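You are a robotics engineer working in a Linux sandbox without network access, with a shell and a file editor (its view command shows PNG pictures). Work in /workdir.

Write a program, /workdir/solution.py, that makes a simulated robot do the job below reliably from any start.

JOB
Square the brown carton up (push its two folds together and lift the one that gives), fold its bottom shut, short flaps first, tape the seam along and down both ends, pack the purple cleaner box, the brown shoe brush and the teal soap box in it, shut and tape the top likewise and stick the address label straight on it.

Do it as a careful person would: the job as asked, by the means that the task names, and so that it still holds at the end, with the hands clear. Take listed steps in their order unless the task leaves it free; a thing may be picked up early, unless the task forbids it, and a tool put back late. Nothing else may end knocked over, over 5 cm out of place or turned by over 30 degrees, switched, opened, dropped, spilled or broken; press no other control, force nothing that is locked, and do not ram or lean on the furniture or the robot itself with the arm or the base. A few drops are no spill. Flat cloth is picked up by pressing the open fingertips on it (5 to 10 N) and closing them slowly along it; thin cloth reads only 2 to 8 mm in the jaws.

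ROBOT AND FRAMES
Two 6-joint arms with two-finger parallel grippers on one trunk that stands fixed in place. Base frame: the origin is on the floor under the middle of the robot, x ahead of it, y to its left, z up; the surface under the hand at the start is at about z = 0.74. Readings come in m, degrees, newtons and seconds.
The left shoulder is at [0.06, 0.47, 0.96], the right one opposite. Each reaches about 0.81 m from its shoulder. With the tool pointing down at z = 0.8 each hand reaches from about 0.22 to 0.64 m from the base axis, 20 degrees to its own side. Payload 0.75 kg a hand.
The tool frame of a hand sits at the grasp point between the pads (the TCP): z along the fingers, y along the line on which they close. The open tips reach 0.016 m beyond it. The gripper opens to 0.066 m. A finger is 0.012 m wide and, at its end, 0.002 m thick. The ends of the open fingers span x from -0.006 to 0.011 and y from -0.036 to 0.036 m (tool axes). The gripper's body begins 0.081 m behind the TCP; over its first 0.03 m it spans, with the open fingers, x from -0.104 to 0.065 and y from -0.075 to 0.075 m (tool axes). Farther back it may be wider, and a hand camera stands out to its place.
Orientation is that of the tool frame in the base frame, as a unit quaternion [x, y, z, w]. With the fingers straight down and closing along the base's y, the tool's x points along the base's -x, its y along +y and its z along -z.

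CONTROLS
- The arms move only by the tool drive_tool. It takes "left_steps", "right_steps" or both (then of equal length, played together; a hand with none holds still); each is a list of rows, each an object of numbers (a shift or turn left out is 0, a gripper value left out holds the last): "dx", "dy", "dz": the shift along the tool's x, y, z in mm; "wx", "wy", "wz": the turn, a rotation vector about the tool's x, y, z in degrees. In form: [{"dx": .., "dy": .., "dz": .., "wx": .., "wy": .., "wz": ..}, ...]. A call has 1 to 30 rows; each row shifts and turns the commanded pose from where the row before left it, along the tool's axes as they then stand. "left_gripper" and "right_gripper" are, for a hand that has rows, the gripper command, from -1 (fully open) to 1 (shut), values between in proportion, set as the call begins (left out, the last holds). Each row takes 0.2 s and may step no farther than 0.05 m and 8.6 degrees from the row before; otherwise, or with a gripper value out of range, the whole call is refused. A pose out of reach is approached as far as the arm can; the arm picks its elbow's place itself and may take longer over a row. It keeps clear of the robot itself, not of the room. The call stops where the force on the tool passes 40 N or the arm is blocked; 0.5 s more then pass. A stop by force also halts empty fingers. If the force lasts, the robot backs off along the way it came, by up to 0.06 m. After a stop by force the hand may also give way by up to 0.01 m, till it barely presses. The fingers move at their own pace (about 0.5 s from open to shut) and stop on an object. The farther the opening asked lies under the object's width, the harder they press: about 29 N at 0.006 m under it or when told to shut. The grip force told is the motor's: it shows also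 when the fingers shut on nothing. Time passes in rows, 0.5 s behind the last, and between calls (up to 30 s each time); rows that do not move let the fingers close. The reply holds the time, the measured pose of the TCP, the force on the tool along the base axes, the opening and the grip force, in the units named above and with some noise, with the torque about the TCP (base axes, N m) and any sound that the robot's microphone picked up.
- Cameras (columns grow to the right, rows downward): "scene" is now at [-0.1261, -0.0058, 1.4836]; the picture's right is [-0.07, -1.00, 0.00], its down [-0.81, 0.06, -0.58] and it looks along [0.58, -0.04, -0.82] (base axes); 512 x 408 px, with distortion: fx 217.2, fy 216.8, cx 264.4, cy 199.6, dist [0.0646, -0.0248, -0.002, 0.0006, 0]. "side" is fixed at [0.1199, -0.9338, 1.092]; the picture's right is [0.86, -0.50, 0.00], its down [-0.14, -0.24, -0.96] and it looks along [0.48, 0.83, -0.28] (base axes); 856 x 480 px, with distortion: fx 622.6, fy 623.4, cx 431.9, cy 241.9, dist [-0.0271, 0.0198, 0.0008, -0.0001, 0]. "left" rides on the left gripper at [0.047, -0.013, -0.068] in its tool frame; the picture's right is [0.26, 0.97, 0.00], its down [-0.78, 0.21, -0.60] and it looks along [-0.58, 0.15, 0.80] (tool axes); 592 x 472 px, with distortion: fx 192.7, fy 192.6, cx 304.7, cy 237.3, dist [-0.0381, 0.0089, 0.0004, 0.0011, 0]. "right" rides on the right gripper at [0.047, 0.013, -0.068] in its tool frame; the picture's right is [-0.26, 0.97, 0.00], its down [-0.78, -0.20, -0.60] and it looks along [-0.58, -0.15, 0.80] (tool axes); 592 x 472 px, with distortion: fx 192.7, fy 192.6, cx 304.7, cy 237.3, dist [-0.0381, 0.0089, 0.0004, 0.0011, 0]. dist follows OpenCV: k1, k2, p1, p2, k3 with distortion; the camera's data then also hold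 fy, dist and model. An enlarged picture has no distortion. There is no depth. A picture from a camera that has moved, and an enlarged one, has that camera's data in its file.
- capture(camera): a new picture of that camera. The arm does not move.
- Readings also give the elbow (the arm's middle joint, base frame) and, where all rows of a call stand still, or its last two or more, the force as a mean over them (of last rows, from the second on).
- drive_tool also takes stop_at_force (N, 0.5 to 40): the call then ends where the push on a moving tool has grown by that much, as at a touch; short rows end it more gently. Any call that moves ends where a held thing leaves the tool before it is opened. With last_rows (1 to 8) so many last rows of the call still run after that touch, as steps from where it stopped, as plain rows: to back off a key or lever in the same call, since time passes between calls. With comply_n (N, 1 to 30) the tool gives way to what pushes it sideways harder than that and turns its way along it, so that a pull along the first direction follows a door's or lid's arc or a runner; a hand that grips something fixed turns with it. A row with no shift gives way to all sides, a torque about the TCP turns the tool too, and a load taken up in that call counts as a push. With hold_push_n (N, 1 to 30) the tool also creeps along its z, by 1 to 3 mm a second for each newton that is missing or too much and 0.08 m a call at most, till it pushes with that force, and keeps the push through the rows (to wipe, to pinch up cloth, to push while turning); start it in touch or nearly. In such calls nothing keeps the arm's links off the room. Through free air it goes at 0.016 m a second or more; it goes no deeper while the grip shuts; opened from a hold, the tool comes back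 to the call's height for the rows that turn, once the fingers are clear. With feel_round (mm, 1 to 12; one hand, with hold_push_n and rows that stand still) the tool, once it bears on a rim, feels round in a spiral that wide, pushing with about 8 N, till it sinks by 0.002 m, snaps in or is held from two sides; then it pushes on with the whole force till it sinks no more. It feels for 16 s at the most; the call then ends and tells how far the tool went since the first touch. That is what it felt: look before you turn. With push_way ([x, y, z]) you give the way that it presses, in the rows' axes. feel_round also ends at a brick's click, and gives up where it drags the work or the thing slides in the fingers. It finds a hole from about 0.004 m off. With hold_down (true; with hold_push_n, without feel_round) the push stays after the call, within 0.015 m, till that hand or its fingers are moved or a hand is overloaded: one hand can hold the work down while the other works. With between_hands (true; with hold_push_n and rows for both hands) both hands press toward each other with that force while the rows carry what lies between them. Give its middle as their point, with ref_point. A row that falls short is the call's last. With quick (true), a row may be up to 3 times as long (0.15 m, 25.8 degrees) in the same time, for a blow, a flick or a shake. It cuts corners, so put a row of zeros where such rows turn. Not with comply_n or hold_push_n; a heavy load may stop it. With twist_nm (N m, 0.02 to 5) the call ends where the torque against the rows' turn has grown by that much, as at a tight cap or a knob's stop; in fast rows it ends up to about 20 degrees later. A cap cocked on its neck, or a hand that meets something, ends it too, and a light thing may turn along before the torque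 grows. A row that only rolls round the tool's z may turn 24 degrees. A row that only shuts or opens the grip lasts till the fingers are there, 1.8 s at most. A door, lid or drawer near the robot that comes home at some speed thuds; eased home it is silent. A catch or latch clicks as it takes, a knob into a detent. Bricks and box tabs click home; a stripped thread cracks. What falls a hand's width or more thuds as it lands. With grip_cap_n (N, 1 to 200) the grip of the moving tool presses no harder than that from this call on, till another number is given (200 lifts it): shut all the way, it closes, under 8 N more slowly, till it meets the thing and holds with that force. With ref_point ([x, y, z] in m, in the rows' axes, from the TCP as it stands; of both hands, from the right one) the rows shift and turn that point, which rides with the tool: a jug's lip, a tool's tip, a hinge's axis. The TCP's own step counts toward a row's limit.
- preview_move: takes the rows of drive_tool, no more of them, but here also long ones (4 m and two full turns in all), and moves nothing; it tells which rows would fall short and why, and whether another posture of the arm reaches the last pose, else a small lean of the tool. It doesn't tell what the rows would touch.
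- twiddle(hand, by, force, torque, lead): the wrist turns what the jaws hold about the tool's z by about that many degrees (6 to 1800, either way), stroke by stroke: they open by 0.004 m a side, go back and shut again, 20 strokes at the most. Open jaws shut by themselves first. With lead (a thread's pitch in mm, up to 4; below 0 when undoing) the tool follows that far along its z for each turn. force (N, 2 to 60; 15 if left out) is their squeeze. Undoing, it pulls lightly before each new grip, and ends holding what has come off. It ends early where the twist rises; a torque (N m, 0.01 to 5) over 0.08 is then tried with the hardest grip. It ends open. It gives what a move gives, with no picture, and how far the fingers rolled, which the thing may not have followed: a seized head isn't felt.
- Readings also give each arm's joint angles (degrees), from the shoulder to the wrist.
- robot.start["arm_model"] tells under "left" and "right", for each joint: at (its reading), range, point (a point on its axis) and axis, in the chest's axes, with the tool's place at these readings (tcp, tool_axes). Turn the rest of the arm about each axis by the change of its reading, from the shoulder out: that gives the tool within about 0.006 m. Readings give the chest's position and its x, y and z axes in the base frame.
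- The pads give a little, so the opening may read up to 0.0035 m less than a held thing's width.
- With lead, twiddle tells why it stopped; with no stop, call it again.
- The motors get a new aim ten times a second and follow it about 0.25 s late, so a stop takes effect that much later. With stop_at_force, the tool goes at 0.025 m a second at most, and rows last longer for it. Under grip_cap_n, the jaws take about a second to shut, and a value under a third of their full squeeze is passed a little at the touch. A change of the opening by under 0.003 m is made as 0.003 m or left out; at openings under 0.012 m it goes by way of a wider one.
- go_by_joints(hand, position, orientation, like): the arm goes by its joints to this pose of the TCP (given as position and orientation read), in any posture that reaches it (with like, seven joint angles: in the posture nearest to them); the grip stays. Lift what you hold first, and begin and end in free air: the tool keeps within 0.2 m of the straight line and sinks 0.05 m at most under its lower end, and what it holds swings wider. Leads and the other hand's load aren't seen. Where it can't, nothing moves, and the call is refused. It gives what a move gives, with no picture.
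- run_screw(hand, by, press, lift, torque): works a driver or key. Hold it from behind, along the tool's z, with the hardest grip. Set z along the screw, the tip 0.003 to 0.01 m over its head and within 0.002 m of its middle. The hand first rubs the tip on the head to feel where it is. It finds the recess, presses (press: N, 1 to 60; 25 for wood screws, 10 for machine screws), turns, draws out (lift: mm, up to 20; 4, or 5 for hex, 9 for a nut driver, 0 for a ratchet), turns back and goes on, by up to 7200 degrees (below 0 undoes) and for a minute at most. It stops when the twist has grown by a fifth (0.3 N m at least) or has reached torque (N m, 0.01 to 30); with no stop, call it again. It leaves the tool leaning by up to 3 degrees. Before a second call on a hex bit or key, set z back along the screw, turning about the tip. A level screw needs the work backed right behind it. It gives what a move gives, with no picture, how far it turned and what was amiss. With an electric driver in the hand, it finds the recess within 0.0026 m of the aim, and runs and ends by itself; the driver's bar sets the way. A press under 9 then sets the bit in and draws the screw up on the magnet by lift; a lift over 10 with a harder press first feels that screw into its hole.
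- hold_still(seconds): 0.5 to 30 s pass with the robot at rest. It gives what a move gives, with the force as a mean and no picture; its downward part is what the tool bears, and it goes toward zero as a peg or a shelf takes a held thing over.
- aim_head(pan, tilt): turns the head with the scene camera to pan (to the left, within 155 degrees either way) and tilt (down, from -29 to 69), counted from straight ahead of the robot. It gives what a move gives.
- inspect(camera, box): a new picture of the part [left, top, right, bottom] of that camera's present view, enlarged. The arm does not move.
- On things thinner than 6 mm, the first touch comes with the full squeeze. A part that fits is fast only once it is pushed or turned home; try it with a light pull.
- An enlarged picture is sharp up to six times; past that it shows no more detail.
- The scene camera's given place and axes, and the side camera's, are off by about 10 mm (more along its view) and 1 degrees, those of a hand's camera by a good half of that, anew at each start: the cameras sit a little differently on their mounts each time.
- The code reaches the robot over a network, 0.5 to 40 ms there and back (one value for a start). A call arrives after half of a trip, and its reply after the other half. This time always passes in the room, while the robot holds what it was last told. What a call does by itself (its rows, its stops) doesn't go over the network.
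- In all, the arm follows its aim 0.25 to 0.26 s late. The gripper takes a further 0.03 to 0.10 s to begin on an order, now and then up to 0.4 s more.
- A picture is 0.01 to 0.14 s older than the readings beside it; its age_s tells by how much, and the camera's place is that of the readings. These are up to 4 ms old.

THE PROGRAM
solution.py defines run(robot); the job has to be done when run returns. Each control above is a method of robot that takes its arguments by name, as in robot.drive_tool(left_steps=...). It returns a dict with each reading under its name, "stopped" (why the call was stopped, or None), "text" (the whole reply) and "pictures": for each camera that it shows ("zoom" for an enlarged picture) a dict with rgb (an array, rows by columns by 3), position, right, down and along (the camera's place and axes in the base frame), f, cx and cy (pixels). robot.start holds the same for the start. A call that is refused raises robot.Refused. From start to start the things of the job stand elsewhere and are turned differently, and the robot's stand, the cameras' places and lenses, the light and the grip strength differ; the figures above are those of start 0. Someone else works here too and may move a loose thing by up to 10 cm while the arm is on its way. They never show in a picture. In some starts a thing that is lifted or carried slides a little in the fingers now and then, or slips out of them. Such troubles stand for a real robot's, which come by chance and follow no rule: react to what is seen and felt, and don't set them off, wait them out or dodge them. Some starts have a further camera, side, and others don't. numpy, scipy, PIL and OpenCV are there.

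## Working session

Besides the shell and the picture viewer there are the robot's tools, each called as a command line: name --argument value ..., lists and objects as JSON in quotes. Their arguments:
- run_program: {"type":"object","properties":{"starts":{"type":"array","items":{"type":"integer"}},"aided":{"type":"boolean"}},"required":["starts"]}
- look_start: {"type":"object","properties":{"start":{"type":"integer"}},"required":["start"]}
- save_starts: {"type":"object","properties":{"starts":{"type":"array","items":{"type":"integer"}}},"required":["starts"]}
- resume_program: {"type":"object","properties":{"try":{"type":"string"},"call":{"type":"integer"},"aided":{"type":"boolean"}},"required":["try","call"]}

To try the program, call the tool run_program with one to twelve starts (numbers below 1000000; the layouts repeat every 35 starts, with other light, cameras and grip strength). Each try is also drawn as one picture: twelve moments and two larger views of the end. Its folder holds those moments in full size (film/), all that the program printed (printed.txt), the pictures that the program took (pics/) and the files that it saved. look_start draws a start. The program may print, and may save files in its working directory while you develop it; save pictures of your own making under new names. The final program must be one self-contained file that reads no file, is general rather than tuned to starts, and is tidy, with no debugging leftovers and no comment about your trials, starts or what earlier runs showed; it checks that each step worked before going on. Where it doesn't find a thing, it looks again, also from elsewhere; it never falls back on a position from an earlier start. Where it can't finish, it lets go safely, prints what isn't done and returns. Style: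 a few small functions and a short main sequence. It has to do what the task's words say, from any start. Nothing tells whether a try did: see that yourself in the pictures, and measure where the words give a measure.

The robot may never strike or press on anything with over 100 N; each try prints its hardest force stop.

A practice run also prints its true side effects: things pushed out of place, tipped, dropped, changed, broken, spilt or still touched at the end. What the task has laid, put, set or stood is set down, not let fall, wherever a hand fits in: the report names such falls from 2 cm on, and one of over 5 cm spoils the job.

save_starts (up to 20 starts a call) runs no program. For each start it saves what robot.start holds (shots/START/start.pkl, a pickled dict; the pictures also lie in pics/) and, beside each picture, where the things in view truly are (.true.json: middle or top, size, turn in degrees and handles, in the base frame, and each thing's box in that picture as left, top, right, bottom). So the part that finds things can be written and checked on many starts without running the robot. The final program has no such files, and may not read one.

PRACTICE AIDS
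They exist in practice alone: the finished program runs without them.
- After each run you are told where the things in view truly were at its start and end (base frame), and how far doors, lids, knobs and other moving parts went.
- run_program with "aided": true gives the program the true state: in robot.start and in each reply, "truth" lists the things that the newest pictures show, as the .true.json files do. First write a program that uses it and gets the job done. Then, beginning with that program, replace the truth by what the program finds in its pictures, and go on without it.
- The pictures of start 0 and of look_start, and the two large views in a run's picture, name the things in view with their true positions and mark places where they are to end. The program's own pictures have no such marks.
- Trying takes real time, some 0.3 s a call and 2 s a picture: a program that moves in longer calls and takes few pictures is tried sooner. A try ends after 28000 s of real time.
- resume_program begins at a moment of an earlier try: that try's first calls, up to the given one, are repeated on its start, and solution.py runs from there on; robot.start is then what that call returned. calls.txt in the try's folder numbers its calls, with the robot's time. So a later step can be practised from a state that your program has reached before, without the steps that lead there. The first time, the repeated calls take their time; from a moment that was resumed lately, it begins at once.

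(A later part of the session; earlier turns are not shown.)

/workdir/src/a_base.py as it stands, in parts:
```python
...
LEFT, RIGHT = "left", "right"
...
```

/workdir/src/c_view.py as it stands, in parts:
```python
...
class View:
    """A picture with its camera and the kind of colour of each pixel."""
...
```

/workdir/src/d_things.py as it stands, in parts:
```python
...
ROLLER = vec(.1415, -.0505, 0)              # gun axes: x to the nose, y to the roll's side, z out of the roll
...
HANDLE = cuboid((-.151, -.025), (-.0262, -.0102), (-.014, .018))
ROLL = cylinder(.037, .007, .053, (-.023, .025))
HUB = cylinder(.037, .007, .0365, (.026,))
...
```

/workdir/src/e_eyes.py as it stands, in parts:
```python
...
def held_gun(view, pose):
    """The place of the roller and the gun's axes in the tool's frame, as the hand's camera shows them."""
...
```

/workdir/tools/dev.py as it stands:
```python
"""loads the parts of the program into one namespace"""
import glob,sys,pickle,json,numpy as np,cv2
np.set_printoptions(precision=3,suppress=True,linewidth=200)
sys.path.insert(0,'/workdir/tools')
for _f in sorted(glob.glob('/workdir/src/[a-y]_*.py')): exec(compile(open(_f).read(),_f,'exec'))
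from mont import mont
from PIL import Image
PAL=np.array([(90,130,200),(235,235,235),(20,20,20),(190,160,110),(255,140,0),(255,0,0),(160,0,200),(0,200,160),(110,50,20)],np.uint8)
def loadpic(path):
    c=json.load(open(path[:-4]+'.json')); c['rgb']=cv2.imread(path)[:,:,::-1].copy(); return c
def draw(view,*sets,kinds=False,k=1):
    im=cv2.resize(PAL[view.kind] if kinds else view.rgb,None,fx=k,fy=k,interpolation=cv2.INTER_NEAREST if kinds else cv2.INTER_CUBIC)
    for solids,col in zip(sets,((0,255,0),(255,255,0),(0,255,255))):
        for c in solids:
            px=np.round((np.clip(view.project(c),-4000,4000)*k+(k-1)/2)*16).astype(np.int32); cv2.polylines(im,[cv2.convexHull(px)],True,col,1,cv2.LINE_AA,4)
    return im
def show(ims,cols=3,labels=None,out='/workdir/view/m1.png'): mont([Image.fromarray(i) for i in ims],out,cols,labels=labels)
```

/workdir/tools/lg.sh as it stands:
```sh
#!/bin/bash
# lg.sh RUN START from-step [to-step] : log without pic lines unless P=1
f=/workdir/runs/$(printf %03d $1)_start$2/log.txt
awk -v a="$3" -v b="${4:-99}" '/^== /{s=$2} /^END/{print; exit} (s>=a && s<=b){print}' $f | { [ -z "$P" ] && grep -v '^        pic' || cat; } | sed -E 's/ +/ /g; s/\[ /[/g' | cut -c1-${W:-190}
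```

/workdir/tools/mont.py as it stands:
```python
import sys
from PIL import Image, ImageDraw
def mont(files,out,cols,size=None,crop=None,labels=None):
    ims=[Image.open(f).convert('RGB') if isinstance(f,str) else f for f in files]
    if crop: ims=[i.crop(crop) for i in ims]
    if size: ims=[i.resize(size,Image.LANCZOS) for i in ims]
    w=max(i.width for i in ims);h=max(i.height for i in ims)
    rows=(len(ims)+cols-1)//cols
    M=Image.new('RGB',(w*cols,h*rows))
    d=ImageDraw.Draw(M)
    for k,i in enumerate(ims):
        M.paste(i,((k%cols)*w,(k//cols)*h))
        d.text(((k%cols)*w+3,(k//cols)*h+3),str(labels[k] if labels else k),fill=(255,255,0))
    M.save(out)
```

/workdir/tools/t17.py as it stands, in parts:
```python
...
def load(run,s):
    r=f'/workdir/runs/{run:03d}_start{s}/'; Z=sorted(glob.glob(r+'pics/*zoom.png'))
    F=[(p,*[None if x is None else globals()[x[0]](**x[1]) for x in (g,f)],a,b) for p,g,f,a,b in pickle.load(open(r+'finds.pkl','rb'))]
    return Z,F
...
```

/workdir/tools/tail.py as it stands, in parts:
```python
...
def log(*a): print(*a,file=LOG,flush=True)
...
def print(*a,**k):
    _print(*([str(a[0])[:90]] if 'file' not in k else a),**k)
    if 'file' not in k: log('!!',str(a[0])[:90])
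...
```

```bash
cd /workdir/tools
python st_tape.py 85 | sed 's/ALL ALL/ALL/g; s/0 0 /0 /g' | cut -c1-420
```

```text
start0
   0 RRR t(-41,-3) S ....###########.. ....###########.. ....###########.. dy1 RR f(127,7) R s5/7 RR s2/5 R s3/8 R s1/6 R s-1/5 R n(-127,-10) S ALL near:## far:##
   0 RRR t(-41,18) S ....#########..## ....#########..## ....#########..## dy1 RR f(127,4) R s4/-2 R s11/8 RR s15/11 R s15/14 R s18/14 R n(-127,2) !! seal_top: a pose is out of reach
      STOP ALL ALL dy-0 R s-5/2 RR s-7/-3 RR s-6/-2 R s-5/1 R s-8/-2 R n(-131,-12) S ALL near:## far:##
start1
   0 RRR t(-35,-6) S .....##########.# .....##########.# .....##########.# dy1 RR f(125,-10) R s-3/4 RR s-3/4 RR s0/7 R s-4/5 RR s-2/6 R n(-126,-6) S ALL near:## far:##
   0 RRR t(-42,-5) S ....#########.### ....#########.### ....#########.### dy0 RR f(127,-2) R s-5/-2 R s-1/4 RR s1/7 RR s-3/5 R s-6/-4 R n(-126,0) S ALL near:## far:##
start2
   0 RRR t(-40,-3) S ....###########.# ....###########.# ....###########.# dy2 RR f(125,-9) R s-2/1 R s-1/6 RR s-3/1 R s0/4 R s4/7 RR n(-126,-3) S ALL near:## far:##
   0 RRR t(-39,12) S ....#########..## ....#########..## ....#########..## dy2 RR f(117,-3) R s-1/3 R s0/5 RR s2/2 R s4/6 R s4/5 R n(-126,8) S ALL near:## far:##
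start4
   STOP !! park: stopped in row 7 (left hand): the held thing left the tool; the commanded pose is no
      GUN pic35 {'centre': [0.529, -0.526, 0.769], 'size': [0.307, 0.125, 0.058], 'yaw': 2.0, 'tilt': 0, 'handles': [[0.436, -0.547, 0.769]]} c[ 0.446 -0.246  0.746] yaw-88.2 uz0.00 vz0.00 th2
     
   0 RRR t(-29,-2) S .....##########.. .....##########.. .....##########.. dy-0 RR f(127,-5) R s-5/2 R s-7/0 R s-2/6 R s-2/4 RR s-1/6 n(-126,10) S ALL near:.. ALL ALL dy-0 RR n(-80,-5) R S ALL near:.. ALL ALL dy0 RR n(-126,-1) S ALL near:## far:##
   0 RRR t(-29,7) S .....##########.# .....##########.# .....##########.# dy0 R f(124,6) R s0/1 R s5/6 R s5/7 R s5/5 RR s5/6 RR n(-126,3) S ALL near:## ALL ALL dy1 RR f(125,10) S ALL near:## far:##
start6
   !! stand_up: a pose is out of reach
     
   0 STOP !! seal_bottom: stopped in row 27 (right hand): the force on the tool passed its limit at 40 
      STOP !! While letting go: stopped in row 4 (right hand): the force on the tool passed its limit at
      STOP !! While letting go: stopped in row 4 (right hand): the force on the tool passed its limit at
      STOP !! While letting go: stopped in row 4 (right hand): the force on the tool passed its limit at
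      STOP !! While letting go: stopped in row 4 (right hand): the force on the tool passed its limit at
      !! seal_bottom: the tape gun is not to be seen
      !! seal_bottom: the tape gun is not to be seen
      !! seal_bottom: the tape gun is not to be seen
      !! Not done: shut and tape the bottom; turn it over; open the top; pack the cleaner box; pack
     
start8
   0 RRR t(-42,-4) S ....###########.. ....###########.. ....###########.. dy3 R f(126,7) R s-6/0 R s-9/-5 RR s-5/5 RR s-7/5 R s-10/-4 R n(-127,-6) S ALL near:## ALL ALL dy3 f(126,13) ALL near:## far:##
   0 RRR t(-40,0) S ....############# ....############# ....############# dy1 R f(126,-1) R s-6/-3 RR s-7/-7 R s-2/1 RR s-1/4 R s-1/3 RSR n(-128,-14) S ALL near:## ALL ALL dy2 R f(126,-3) S ALL near:## far:##
start11
   0 RR t(18,-1) S ........#######.# ........#######.# ........#######.# dy-2 RR f(126,-9) R s-6/8 RR s-10/3 RR s-9/5 R s-4/8 R s-6/6 R n(-125,-2) S ALL near:## far:##
   !! pack: the jaws did not close on the thing
     
   0 RRR t(-39,10) S ....#########.### ....#########..## ....#########..## dy-0 RR f(126,0) R s0/3 RR s1/2 R s7/8 RR s6/7 RR s1/4 R n(-127,1) S ALL near:## far:##
start13
   0 RRR t(-36,-4) S .....##########.# .....##########.# .....##########.. dy-0 RR f(125,-2) R s-10/-8 s-6/-2 s-10/-4 R s8/-12 R s-4/-4 R n(-127,-18) S ALL near:#. ALL ALL dy-0 R n(-131,-42) S ALL near:#. ALL ALL dy-0 R n(-134,-54) S ALL near:#. ALL ALL dy0 RR n(-126,-8) S ALL near:## far:##
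   0 RRR t(-35,0) RS ....############# ....############# ....############# dy0 R f(125,8) R s-1/2 RR s-7/1 RR s-3/-2 R s-2/4 RR s-1/7 S n(-96,16) ALL near:.. ALL ALL dy-0 f(125,2) RSR n(-129,-11) S ALL near:.# ALL ALL dy0 n(-73,23) ALL near:.# ALL ALL dy0 n(-70,25) ALL near:.# far:## !! seal_top: no tape on the near end
      ALL ALL dy-0 RRSR n(-126,0) S ALL near:## far:##
start14
   0 RR t(-35,2) S .....##########.. .....##########.. .....##########.. dy-0 RR f(99,0) s0/4 s4/7 S s2/7 s2/7 s-1/5 R n(-119,6) S #....##########.# near:.. #....##########.# #....##########.# #....##########.# #....##########.# dy0 R s-4/1 RR s0/6 RR s0/6 R s-1/5 RR s1/7 n(-95,6) S ALL near:.. ALL ALL dy0 R n(-120,8) S ALL near:.. ALL ALL dy0 R n(-119,8) S ALL near:.. far:## !! seal_bottom: no tape on the near end
      ALL ALL dy1 R n(-127,9) S ALL near:## far:##
   0 RR t(-45,6) S ....#########.### ....#########.### ....#########.### dy1 RR f(98,2) s0/-3 s8/8 SR s5/7 R s4/7 R s2/5 R n(-127,7) S #############...# near:## #############...# #############...# #############...# #############...# dy2 R s2/-1 s7/4 SR s8/8 RR s7/8 R s4/6 S #############...# near:## #############...# #############...# #############...# #############...# dy2 R s2/-2 RR s9/7 RR s8/6 R s6/6 RR s6/8 S AL
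start16
   0 RRR t(-45,-6) S ....#########...# ....#########...# ....#########...# dy2 RR f(125,3) R s2/0 RR s6/5 RR s6/7 RR s1/5 R s1/6 R n(-126,-8) S ALL near:## far:##
   0 RRR t(-40,3) S ....#########.### ....#########.### ....#########.### dy0 RR f(126,9) R s-1/-2 RR s2/3 R s2/3 RR s2/0 R s4/7 S n(-82,7) ALL near:.. ALL ALL dy1 R n(-131,-20) R S ALL near:## far:##
start17
   STOP !! park: stopped in row 5 (left hand): the held thing left the tool; the commanded pose is no
      GUN pic35 {'centre': [0.487, -0.433, 0.769], 'size': [0.307, 0.125, 0.058], 'yaw': 13.0, 'tilt': 0, 'handles': [[0.399, -0.471, 0.769]]} c[ 0.454 -0.169  0.746] yaw-89.2 uz-0.00 vz0.00 th2
     
   0 RRR t(-47,-3) S ....###########.# ....###########.# ....###########.# dy1 f(127,6) R s-6/-7 R s-6/-5 R s-6/-2 R s-6/-1 R s0/1 R n(-130,-24) S ALL near:## ALL ALL dy2 f(126,-1) ALL near:## far:.. !! seal_bottom: no tape on the far end
      ALL ALL dy2 R f(126,-4) S ALL near:## ALL ALL dy2 R f(127,-7) S ALL near:## far:.# !! seal_bottom: no tape on the far end
      ALL ALL dy2 R f(124,-4) S ALL near:## ALL ALL dy2 R f(128,0) S ALL near:## far:.# !! seal_bottom: no tape on the far end
      ALL ALL dy2 f(125,0) ALL near:## ALL ALL dy2 f(126,-9) ALL near:## far:.# !! seal_bottom: no tape on the far end
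      !! Not done: shut and tape the bottom; turn it over; open the top; pack the cleaner box; pack
     
start18
   0 RRR t(-42,2) S ....###########.# ....###########.# ....###########.# dy-0 RR f(125,-6) R s-6/1 RR s-4/2 R s-1/1 RR s3/7 RR s5/7 RR n(-125,4) S ALL near:## far:##
   0 RRR t(-42,1) S ....#########.### ....#########.### ....#########.### dy1 RR f(126,0) R s-1/2 RR s0/2 RR s4/6 RR s2/6 R s2/5 RR n(-127,8) S ALL near:## far:##
```

```bash
cd /workdir/tools; cat > st_h.py <<'E'
import re,glob,sys,numpy as np
N=lambda s:np.array(s.split(),float)
for f in sorted(glob.glob(f'/workdir/runs/{int(sys.argv[1]):03d}_*/log.txt'),key=lambda s:int(re.search(r'start(\d+)',s)[1])):
    out=[]; cur=None; seen=set()
    for l in open(f):
        m=re.match(r'\s*\d+\s+[\d.]+ (\w+):(\d+)',l)
        if m: cur=m[1]+m[2]
        if l.startswith('== ') and out: print(re.search(r'start(\d+)',f)[1].rjust(2),*out); out=[]; seen=set()
        t=re.search(r'line pic\d+ \[(.*?)\].*> \[(.*?)\].*TRUE\[(.*?)\]',l)
        if t and cur in('tack3','far_end2','seam5','near_end1'):
            e=N(t[2])-N(t[3]); k=cur[0]
            if k=='s':
                if sum(x[0]=='c' for x in out)<3: out.append(f'c{N(t[2])[2]:.0f}')
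            elif k not in seen or k=='n' and len(out)<9: out.append(f'{k}({e[0]:.0f},{e[1]:.0f},{e[2]:.0f})'); seen.add(k)
    if out: print(re.search(r'start(\d+)',f)[1].rjust(2),*out)
E
python st_h.py 85; python st_h.py 84;  ./lg.sh 85 6 6 6 | cut -c1-130 | grep -A7 "take_gun:8"; grep -B2 "out of reach" ../runs/085_start0/log.txt | cut -c1-260 | head -3
```

```text
 0 t(2,-5,2) f(4,-10,-1) c12 c12 c11 n(1,-1,5)
 0 t(7,-3,0) f(2,-5,2) c9 c10 c9 n(2,8,1) n(-8,-4,-1)
 1 t(1,0,2) f(8,9,-1) c10 c10 c10 n(0,3,3)
 1 t(9,3,2) f(4,4,1) c9 c8 c9 n(2,0,3)
 2 t(12,8,-2) f(7,-1,-3) c6 c7 c7 n(6,5,6)
 2 t(9,-4,-1) f(6,-2,-3) c6 c5 c6 n(10,-2,8)
 4 t(-3,3,2) f(-7,2,2) c11 c12 c12 n(-4,-3,-3) n(-7,-5,-3) n(-6,-5,-3)
 4 t(-4,-7,-4) f(-4,-5,-2) c7 c7 c6 n(1,-1,-4)
 8 t(3,-4,1) f(2,-9,2) c6 c6 c6 n(4,3,7)
 8 t(5,0,1) f(0,1,2) c9 c8 c6 n(7,-2,6)
11 t(4,1,-1) f(2,6,-1) c11 c12 c11 n(2,7,3)
11 t(6,-4,0) f(2,-3,-1) c10 c9 c9 n(1,2,6)
13 t(1,-2,6) f(-3,0,7) c-12 c-11 c-14 n(-13,-3,0) n(-4,6,2) n(-1,6,2) n(-6,8,1)
13 t(-2,-5,5) f(-2,-6,6) c14 c13 c12 n(16,-15,-15) n(-9,-5,-2) n(-13,-7,-14) n(-15,-9,-24)
14 t(3,1,-12) f(0,1,-14) c-2 c-1 c-1 n(12,6,-6) n(10,5,-9) n(13,3,-4) n(12,2,-5)
14 t(15,-1,-15) f(2,-4,-16) c-4 c-4 c-4 n(12,-1,-6)
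16 t(7,-5,2) f(2,-5,-1) c9 c10 c8 n(1,3,6)
16 t(8,-7,1) f(7,-5,0) c9 c9 c8 n(2,-6,-1) n(-4,-4,3)
17 t(6,1,6) f(1,-6,6) c12 c10 c8 n(-3,-2,4)
18 t(7,0,-1) f(1,4,0) c9 c9 c9 n(0,1,4)
18 t(10,7,1) f(8,-4,0) c12 c11 c11 n(2,-3,2)
 0 t(4,-3,3) f(-2,-10,4)
 3 t(5,2,2) f(6,-10,1) c18 c15 c13 n(2,2,3)
 3 t(3,-1,8) f(-1,-2,6) c15 c16 c15 n(-6,-1,4)
 5 t(2,4,3) f(-3,-4,2) c15 c13 c12 n(-7,5,0)
 5 t(6,2,2) f(3,-4,3) c12 c13 c12 n(0,2,1)
 6 t(1,1,5) f(-1,-2,5) c17 c16 c16 n(-3,4,6)
 7 t(5,2,-3) f(5,-1,-3) c7 c6 c5 n(3,3,3)
 7 t(7,-1,-1) f(6,-4,0) c7 c7 c7 n(5,-6,3)
 8 t(5,-1,0) f(0,-7,2) c10 c9 c7 n(2,0,6) n(2,-1,5) n(0,3,5)
 9 t(6,1,3) f(6,-3,-1) c11 c11 c10 n(5,2,5)
 9 t(7,1,5) f(7,-1,-4) c11 c11 c11 n(3,1,2)
10 t(6,1,2) f(3,0,0) c11 c11 c12 n(2,2,4)
10 t(9,2,1) f(6,-3,2) c13 c12 c12 n(3,1,6)
12 t(9,1,0) f(1,-1,3) c13 c13 c13 n(-4,5,1)
12 t(7,2,3) f(3,1,1) c17 c17 c18 n(-4,-2,0)
14 t(15,10,-13) f(-2,-4,-17) c-5 c-4 c-3 n(3,3,-6) n(8,5,-2)
15 t(8,8,2) f(4,6,0) c10 c9 c10 n(-3,6,4) n(-4,7,-1)
15 t(11,1,0) f(4,-2,1) c12 c11 c11 n(0,6,3)
 196 287.8 take_gun:8 d11 R[-1 -3 -9] w22 F13 
 find pic51 seal:6 carton (0.455 -0.061 -18) right57 err[1 -3 0] | c[0.454 -0.057 0.861] yaw-18.7 uz0.00 vz-1.00 th89 bb91 bt10 fb
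 gun cap4 sag5 skew-1 roller[0.191 0.03 0.012] [1 -1 -1]
 bare pic52 seam .................
 200 294.1 tack:2 d30 R[198 -270 -300] w22 F27 stopped in row 27 (right hand): at 40 N
 roller pic53 TRUE[172 -191 32] 8 lean-80 bb89 bt6 fb53
!! seal_bottom: stopped in row 27 (right hand): the force on the tool passed its limit at 40 
 gun cap5 sag6 skew-1 roller[0.19 0.03 0.014] [4 0 0]
 499  702.3 near_end:3           d11 R[-14   3  10] w20 F13 heard: rip 
     roller pic145 TRUE[-127    2  -37] 0 lean64 bb90 bt90 ft90
 501  703.1 near_end:4           d7  R[ 38  -3 -11] w20 F13 out of reach, approached as far as the arm can: row 1 (row 1: the arm would meet the robot's body; short by 0.004 m and 1.0 degrees) 
```

```bash
cd /workdir/tools
grep "gun cap" ../runs/085_start13/log.txt | sed 's/ *gun //; s/roller//' | paste - - | cut -c1-150; cat > t31.py <<'E'
from dev import *
def handviews(run):
    """all right-hand pictures taken with the gun: (cap number, view in the tool's frame)"""
    S=pickle.load(open(run+'/states.pkl','rb')); mount=S[-1]['eyes'][1][RIGHT]; white=S[0]['eyes'][2]['white']; import re
    caps=[int(x) for x in re.findall(r'gun cap(\d+)',open(run+'/log.txt').read())]
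    F=sorted(f for f in glob.glob(run+'/pics/*.png') if re.search(r'_(right|left|scene|side)\.png',f) and not f.split('/')[-1].startswith('000'))
    for c in caps:
        v=View(loadpic(F[c-1]),white); v.origin,v.axes=mount; yield c,v
I=(np.zeros(3),np.eye(3))
if __name__=='__main__':
    run=f'/workdir/runs/{sys.argv[1]}'; want=eval(sys.argv[2]); ims=[]
    for c,v in handviews(run):
        if c in want:
            r,R=held_gun(v,I); p=r-R@ROLLER; ims.append(cv2.resize(draw(v,[s@R.T+p for s in(HANDLE,HUB,ROLL)]),None,fx=.75,fy=.75)); print(c,r,v.white)
    show(ims,3,[str(c) for c in want])
E
```

```text
cap4 sag3 skew-1 [0.191 0.029 0.006] [-5 -1  4]	cap5 sag6 skew-0 [0.19  0.03  0.018] [1 2 7]
cap6 sag5 skew-0 [0.191 0.029 0.016] [2 1 5]	cap7 sag1 skew1 [0.19  0.034 0.001] [0 0 7]
cap8 sag2 skew0 [0.193 0.033 0.004] [0 0 5]	cap9 sag-0 skew1 [ 0.193  0.034 -0.007] [0 4 2]
cap10 sag-5 skew13 [ 0.177  0.075 -0.025] [-1  5  2]	cap11 sag28 skew2 [0.175 0.035 0.089] [-1  4  6]
cap12 sag30 skew2 [0.174 0.035 0.091] [2 8 3]	cap13 sag11 skew12 [0.189 0.074 0.02 ] [-4 -3 -1]
cap14 sag46 skew2 [0.147 0.037 0.134] [-1  3  5]	cap15 sag44 skew3 [0.151 0.039 0.131] [6 7 3]
cap16 sag30 skew5 [0.176 0.055 0.08 ] [-1  7  0]	cap17 sag32 skew3 [0.175 0.047 0.088] [-7  3  5]
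cap18 sag31 skew3 [0.176 0.045 0.089] [1 7 1]	cap19 sag27 skew7 [0.177 0.062 0.071] [-3  5 -1]
cap20 sag28 skew4 [0.179 0.049 0.074] [-9 -1  6]	cap21 sag28 skew4 [0.18  0.049 0.073] [-10  -1   6]
cap22 sag43 skew2 [0.155 0.042 0.114] [-6 -7 12]	cap27 sag1 skew-2 [0.192 0.025 0.   ] [-5  1  3]
cap28 sag-2 skew0 [ 0.19   0.032 -0.008] [0 0 4]	cap29 sag-1 skew0 [ 0.19   0.031 -0.008] [1 0 5]
cap30 sag-5 skew1 [ 0.189  0.034 -0.019] [2 0 6]	cap31 sag-0 skew-1 [ 0.191  0.029 -0.006] [2 0 5]
cap32 sag15 skew13 [0.185 0.079 0.035] [ 0 -5 -4]	cap33 sag19 skew4 [0.19  0.048 0.053] [ 0  3 -1]
cap34 sag41 skew5 [0.155 0.051 0.119] [-3  2  4]	cap35 sag41 skew3 [0.159 0.042 0.123] [2 0 5]
cap36 sag42 skew0 [0.158 0.033 0.125] [1 6 2]	cap37 sag40 skew5 [0.162 0.053 0.115] [-1  8  1]
cap38 sag35 skew5 [0.172 0.053 0.095] [-9 -4 11]	cap39 sag24 skew10 [0.186 0.066 0.066] [-7 -6 -3]
cap40 sag19 skew8 [0.194 0.062 0.055] [ -7 -10  -3]	cap41 sag35 skew4 [0.173 0.049 0.096] [-12  -9   8]
cap42 sag20 skew9 [0.192 0.065 0.058] [-10 -10  -5]	cap43 sag19 skew8 [0.195 0.061 0.055] [ -9 -11  -5]
cap44 sag17 skew10 [0.194 0.068 0.049] [-17 -16   0]	cap45 sag15 skew11 [0.195 0.07  0.045] [-18 -17   0]
cap46 sag41 skew2 [0.164 0.044 0.11 ] [-5 -8 17]	cap48 sag22 skew-1 [0.177 0.029 0.076] [-5 -1  5]
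cap49 sag22 skew-1 [0.179 0.028 0.076] [5 7 4]	cap50 sag20 skew4 [0.178 0.044 0.069] [3 8 3]
cap51 sag25 skew2 [0.173 0.035 0.086] [0 3 3]	cap52 sag25 skew2 [0.173 0.036 0.086] [0 3 4]
cap53 sag27 skew-1 [0.172 0.028 0.093] [-5 -1  4]	
```

```bash
cd /workdir; wc -l src/*; cat src/k_tape.py
```

```text
  111 src/a_base.py
  313 src/b_robot.py
  118 src/c_view.py
  193 src/d_things.py
  168 src/e_eyes.py
   59 src/f_calibrate.py
  103 src/g_job.py
  172 src/h_goods.py
  131 src/i_erect.py
  213 src/j_fold.py
  207 src/k_tape.py
   72 src/l_label.py
   68 src/m_main.py
 1928 total


# ------------------------------------------------------------------ taping

SEAM = [(along, 0) for along in np.linspace(-.096, .096, 17)]
NEAR_END, FAR_END = ([(along, -.012), (along, -.031)] for along in (-.114, .114))
BESIDE = (-.055, -.045, -.038, .038, .045, .055)


def on_handle(gun, angle=0, reach=ROLLER[0] - GUN_GRIP[0]):
    """The right hand on the gun's handle, with the handle raised by this angle about the nose."""
    grip = GUN_GRIP + vec(ROLLER[0] - GUN_GRIP[0] - reach * cos(angle), 0, GUN_HEIGHT + reach * sin(angle))
    return {RIGHT: rolled_within(RIGHT, (gun.place(grip), rot_z(gun.yaw) @ rot_x(180)), -167, 167)}


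def rolling(box, held, along, height, lean, across=0.0):
    """The right hand's pose with the roller at this place over the top, and the handle leant toward the robot."""
    u, w = heading(box.yaw)
    nose = tilted(u, lean)
    R = np.column_stack([nose, np.cross(-w, nose), -w]) @ held[1].T
    return box.at(along, across, box.top + height) - R @ held[0], R


def see_gun(job):
    if not job.rig.holds():
        raise Failed("the tape gun has slipped out")
    return held_gun(job.eyes.from_hand(RIGHT), job.rig.pose(RIGHT))


def take_gun(job):
    rig = job.rig
    gun = job.gun = job.approach(job.gun, lambda g: raised(on_handle(g), .15), jaws={RIGHT: .055})
    rig.swing(raised(on_handle(gun), .12))
    rig.move(raised(on_handle(gun), .04), settle=True)
    rig.move(on_handle(gun), step=.015, settle=True)
    rig.take([RIGHT], .016, .03)
    job.put_back = lambda: lay_gun_down(job)
    rig.move(*(on_handle(gun, angle) for angle in (15, 30, 45)), raised(on_handle(gun, 40), .1), step=.025)


def lay_gun_down(job):
    """Sets the gun's nose where it lay, and lowers the handle about it."""
    rig, place, roller = job.rig, job.gun_place, see_gun(job)[0]
    rise = job.carton.top + .13 - place_of(RIGHT, rig.joints(RIGHT), roller)[2]
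    if rise > 0:
        rig.move(raised({RIGHT: rig.pose(RIGHT)}, rise), step=.025)
    rig.swing(raised(on_handle(place, 40), .07), roller)
    ahead, _, below = see_gun(job)[0]
    angle, reach = math.degrees(math.atan2(below, ahead)), math.hypot(ahead, below)
    rig.move(raised(on_handle(place, angle, reach), .03), settle=True)
    with suppress(Stopped):
        rig.move(*(raised(on_handle(place, angle * part, reach), .003) for part in (1, .5, 0)), step=.01)
    job.put_back, job.gun = None, place
    rig.grip({RIGHT: .055})
    rig.move(raised(on_handle(place, 0, reach), .16), step=.03)


class Strip:
    """Leads the roller over a shut carton, from its far end toward the robot."""

    def __init__(self, job):
        self.job, self.rig, self.held = job, job.rig, see_gun(job)

    def pose(self, along, height, lean, across=0.0):
        """The handle leans more than asked where the reach calls for it, as far as the roll clears the carton."""
        for angle in range(lean, max(lean, 8 if height < -.02 else 20) + 1):
            pose = rolling(self.job.carton, self.held, along, height, angle, across)
            if np.linalg.norm(to_wrist(RIGHT, pose)) < .572:
                break
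        return {RIGHT: leaning(RIGHT, pose, .599)}

    def roll(self, *places, step=.007, settle=False):
        """Returns what was heard: a rip for each piece that sticks, a snap as the tape is cut."""
        self.rig.heard.clear()
        try:
            self.rig.move(*(self.pose(*place) for place in places), step=step, settle=settle)
        except Stopped:                     # a stop also ends the left hand's push
            self.rig.move(holding_down(self.job.carton), step=.01)
        return list(self.rig.heard)

    def line_up(self):
        pose = self.rig.pose(RIGHT)
        self.held = lined_up(self.job.eyes.look(pose[0] + pose[1] @ self.held[0] * .3, .22), pose, self.held)

    def hover(self, *place):
        """Brings the roller to a place in free air, and makes up for how the gun has shifted in the jaws."""
        self.rig.swing(self.pose(*place), self.held[0])
        self.held = see_gun(self.job)
        self.line_up()
        self.roll(place, step=.03, settle=True)

    def tack(self):
        """Shuts the right flap with the roller, and fixes both flaps with a short piece."""
        self.hover(.06, .13, 0, -.02)
        self.hover(.06, .075, 0, -.013)
        self.roll((.06, .04, 0, -.013), (.06, .015, 0), (.06, -.012, 0, .002), (-.035, -.012, 0, .003), step=.008)
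        self.roll((-.03, .15, 0), step=.025)

    def far_end(self, deeper):
        """Rolls up the end that no camera sees; it takes two pieces."""
        self.hover(.15, .06, 0)
        self.roll((.147, -.036, -4), step=.035, settle=True)
        heard = self.roll((.093 - deeper, -.036, -8), (.093 - deeper, -.002, -8))
        self.roll((.116, .004, -5), (.116, .03, 0))
        self.job.find_carton()
        return heard.count("rip") > 1

    def seam(self):
        """The arm gives way sideways as it presses; that is measured and made up for as the roller goes."""
        self.hover(.098, .035, 0)
        give, w = .006, heading(self.job.carton.yaw)[1]
        for along in np.linspace(.098, -.1, 5):
            self.roll((along, -.011, 0, np.interp(along, (.05, .098), (.006, .002)) - give), step=.008)
            self.line_up()
            (p, R), (goal, aimed) = self.rig.pose(RIGHT), self.rig.goal(RIGHT)
            give = np.clip((p - goal + (R - aimed) @ self.held[0]) @ w, 0, .012)
        self.roll((-.1, .03, 0), step=.012)

    def near_end(self, deeper):
        self.hover(-.11, .04, 68)
        self.roll((-.14, .02, 68), (-.14, -.006, 68, .004), step=.01)
        self.roll((-.098 + deeper, -.004, 70, .006), (-.098 + deeper, -.028, 70, .006))
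        self.roll((-.145, -.028, 70), (-.15, -.006, 70), step=.012)

    def tear_off(self):
        """Draws the tape over the blade, and takes the gun out of the head camera's way."""
        self.rig.move(raised({RIGHT: self.rig.goal(RIGHT)}, .14), step=.025)
        self.held = see_gun(self.job)
        self.rig.swing(self.pose(0, .15, 0, -.16), self.held[0])
        self.held = see_gun(self.job)


def taped(view, box, places):
    """For each place on the seam's line, as (along, height): whether it is redder than the card beside it."""
    redness = np.where(np.isin(view.kind, (CARD, TAPE, WOOD)), view.hue[..., 0], np.nan)

    def shown(along, height, acrosses, otherwise):
        points = np.array([box.at(along, across, box.top + height) for across in acrosses])
        return np.nanmedian(np.append(view.sample(redness, points), otherwise))

    return np.array([shown(*place, (.001, .005, .009, .013), 0) > shown(*place, BESIDE, HUES[CARD][0]) + .05
                     for place in places])


def head_sees(job, places):
    return taped(job.eyes.look(job.carton.at(z=job.carton.top), .2), job.carton, places)


def is_tacked(job):
    return head_sees(job, SEAM).sum() > 3


def behind(box):
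    """The right hand beyond the far end, with its camera looking back between the open fingers."""
    u = heading(box.yaw)[0]
    pose = leaning(RIGHT, (box.at(.175, -.005, box.top + .005), frame(tilted(u, 12), u)))
    return {RIGHT: rolled_within(RIGHT, pose, -167, 167)}


def far_end_is_taped(job):
    rig, box = job.rig, job.find_carton()
    rig.swing(raised(behind(box), .1), jaws={RIGHT: OPEN})
    rig.move(behind(box), settle=True)
    view = job.eyes.from_hand(RIGHT)
    rig.move(raised(behind(box), .12))
    return taped(view, fitted(view, box), FAR_END).all()


def lay_tape(job):
    """Goes over what is bare till it is taped, pressing harder on the ends each time."""
    strip = Strip(job)
    for deeper in (0, .004, .008, .012):
        for _ in range(3):
            if not is_tacked(job):
                strip.tack()
        if not is_tacked(job):
            raise Failed("the tape does not take")
        job.find_carton(replace(job.carton, right=90))
        if "far end" in job.bare and (strip.far_end(deeper) or deeper):
            job.bare.remove("far end")
        if "seam" in job.bare:
            strip.seam()
        if "near end" in job.bare:
            strip.near_end(deeper)
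        strip.tear_off()
        job.find_carton()
        job.bare -= {name for name, places in (("seam", SEAM), ("near end", NEAR_END)) if head_sees(job, places).all()}
        if not job.bare:
            return


def seal(job, shut):
    """Shuts the long flaps, and tapes the seam and both ends while the left hand holds the carton."""
    rig = job.rig
    if job.bare:
        shut(job)
        take_gun(job)
        job.find_carton()
        lay_tape(job)
        lay_gun_down(job)
        lifted = raised({LEFT: rig.pose(LEFT)}, .02)
        rig.move(lifted, raised(backed(lifted, .07), .02), step=.02)
    if not far_end_is_taped(job):
        job.bare.add("far end")
    if job.bare:
        raise Failed("no tape on the " + " and the ".join(sorted(job.bare)))
    job.bare = set(STRIP)
```

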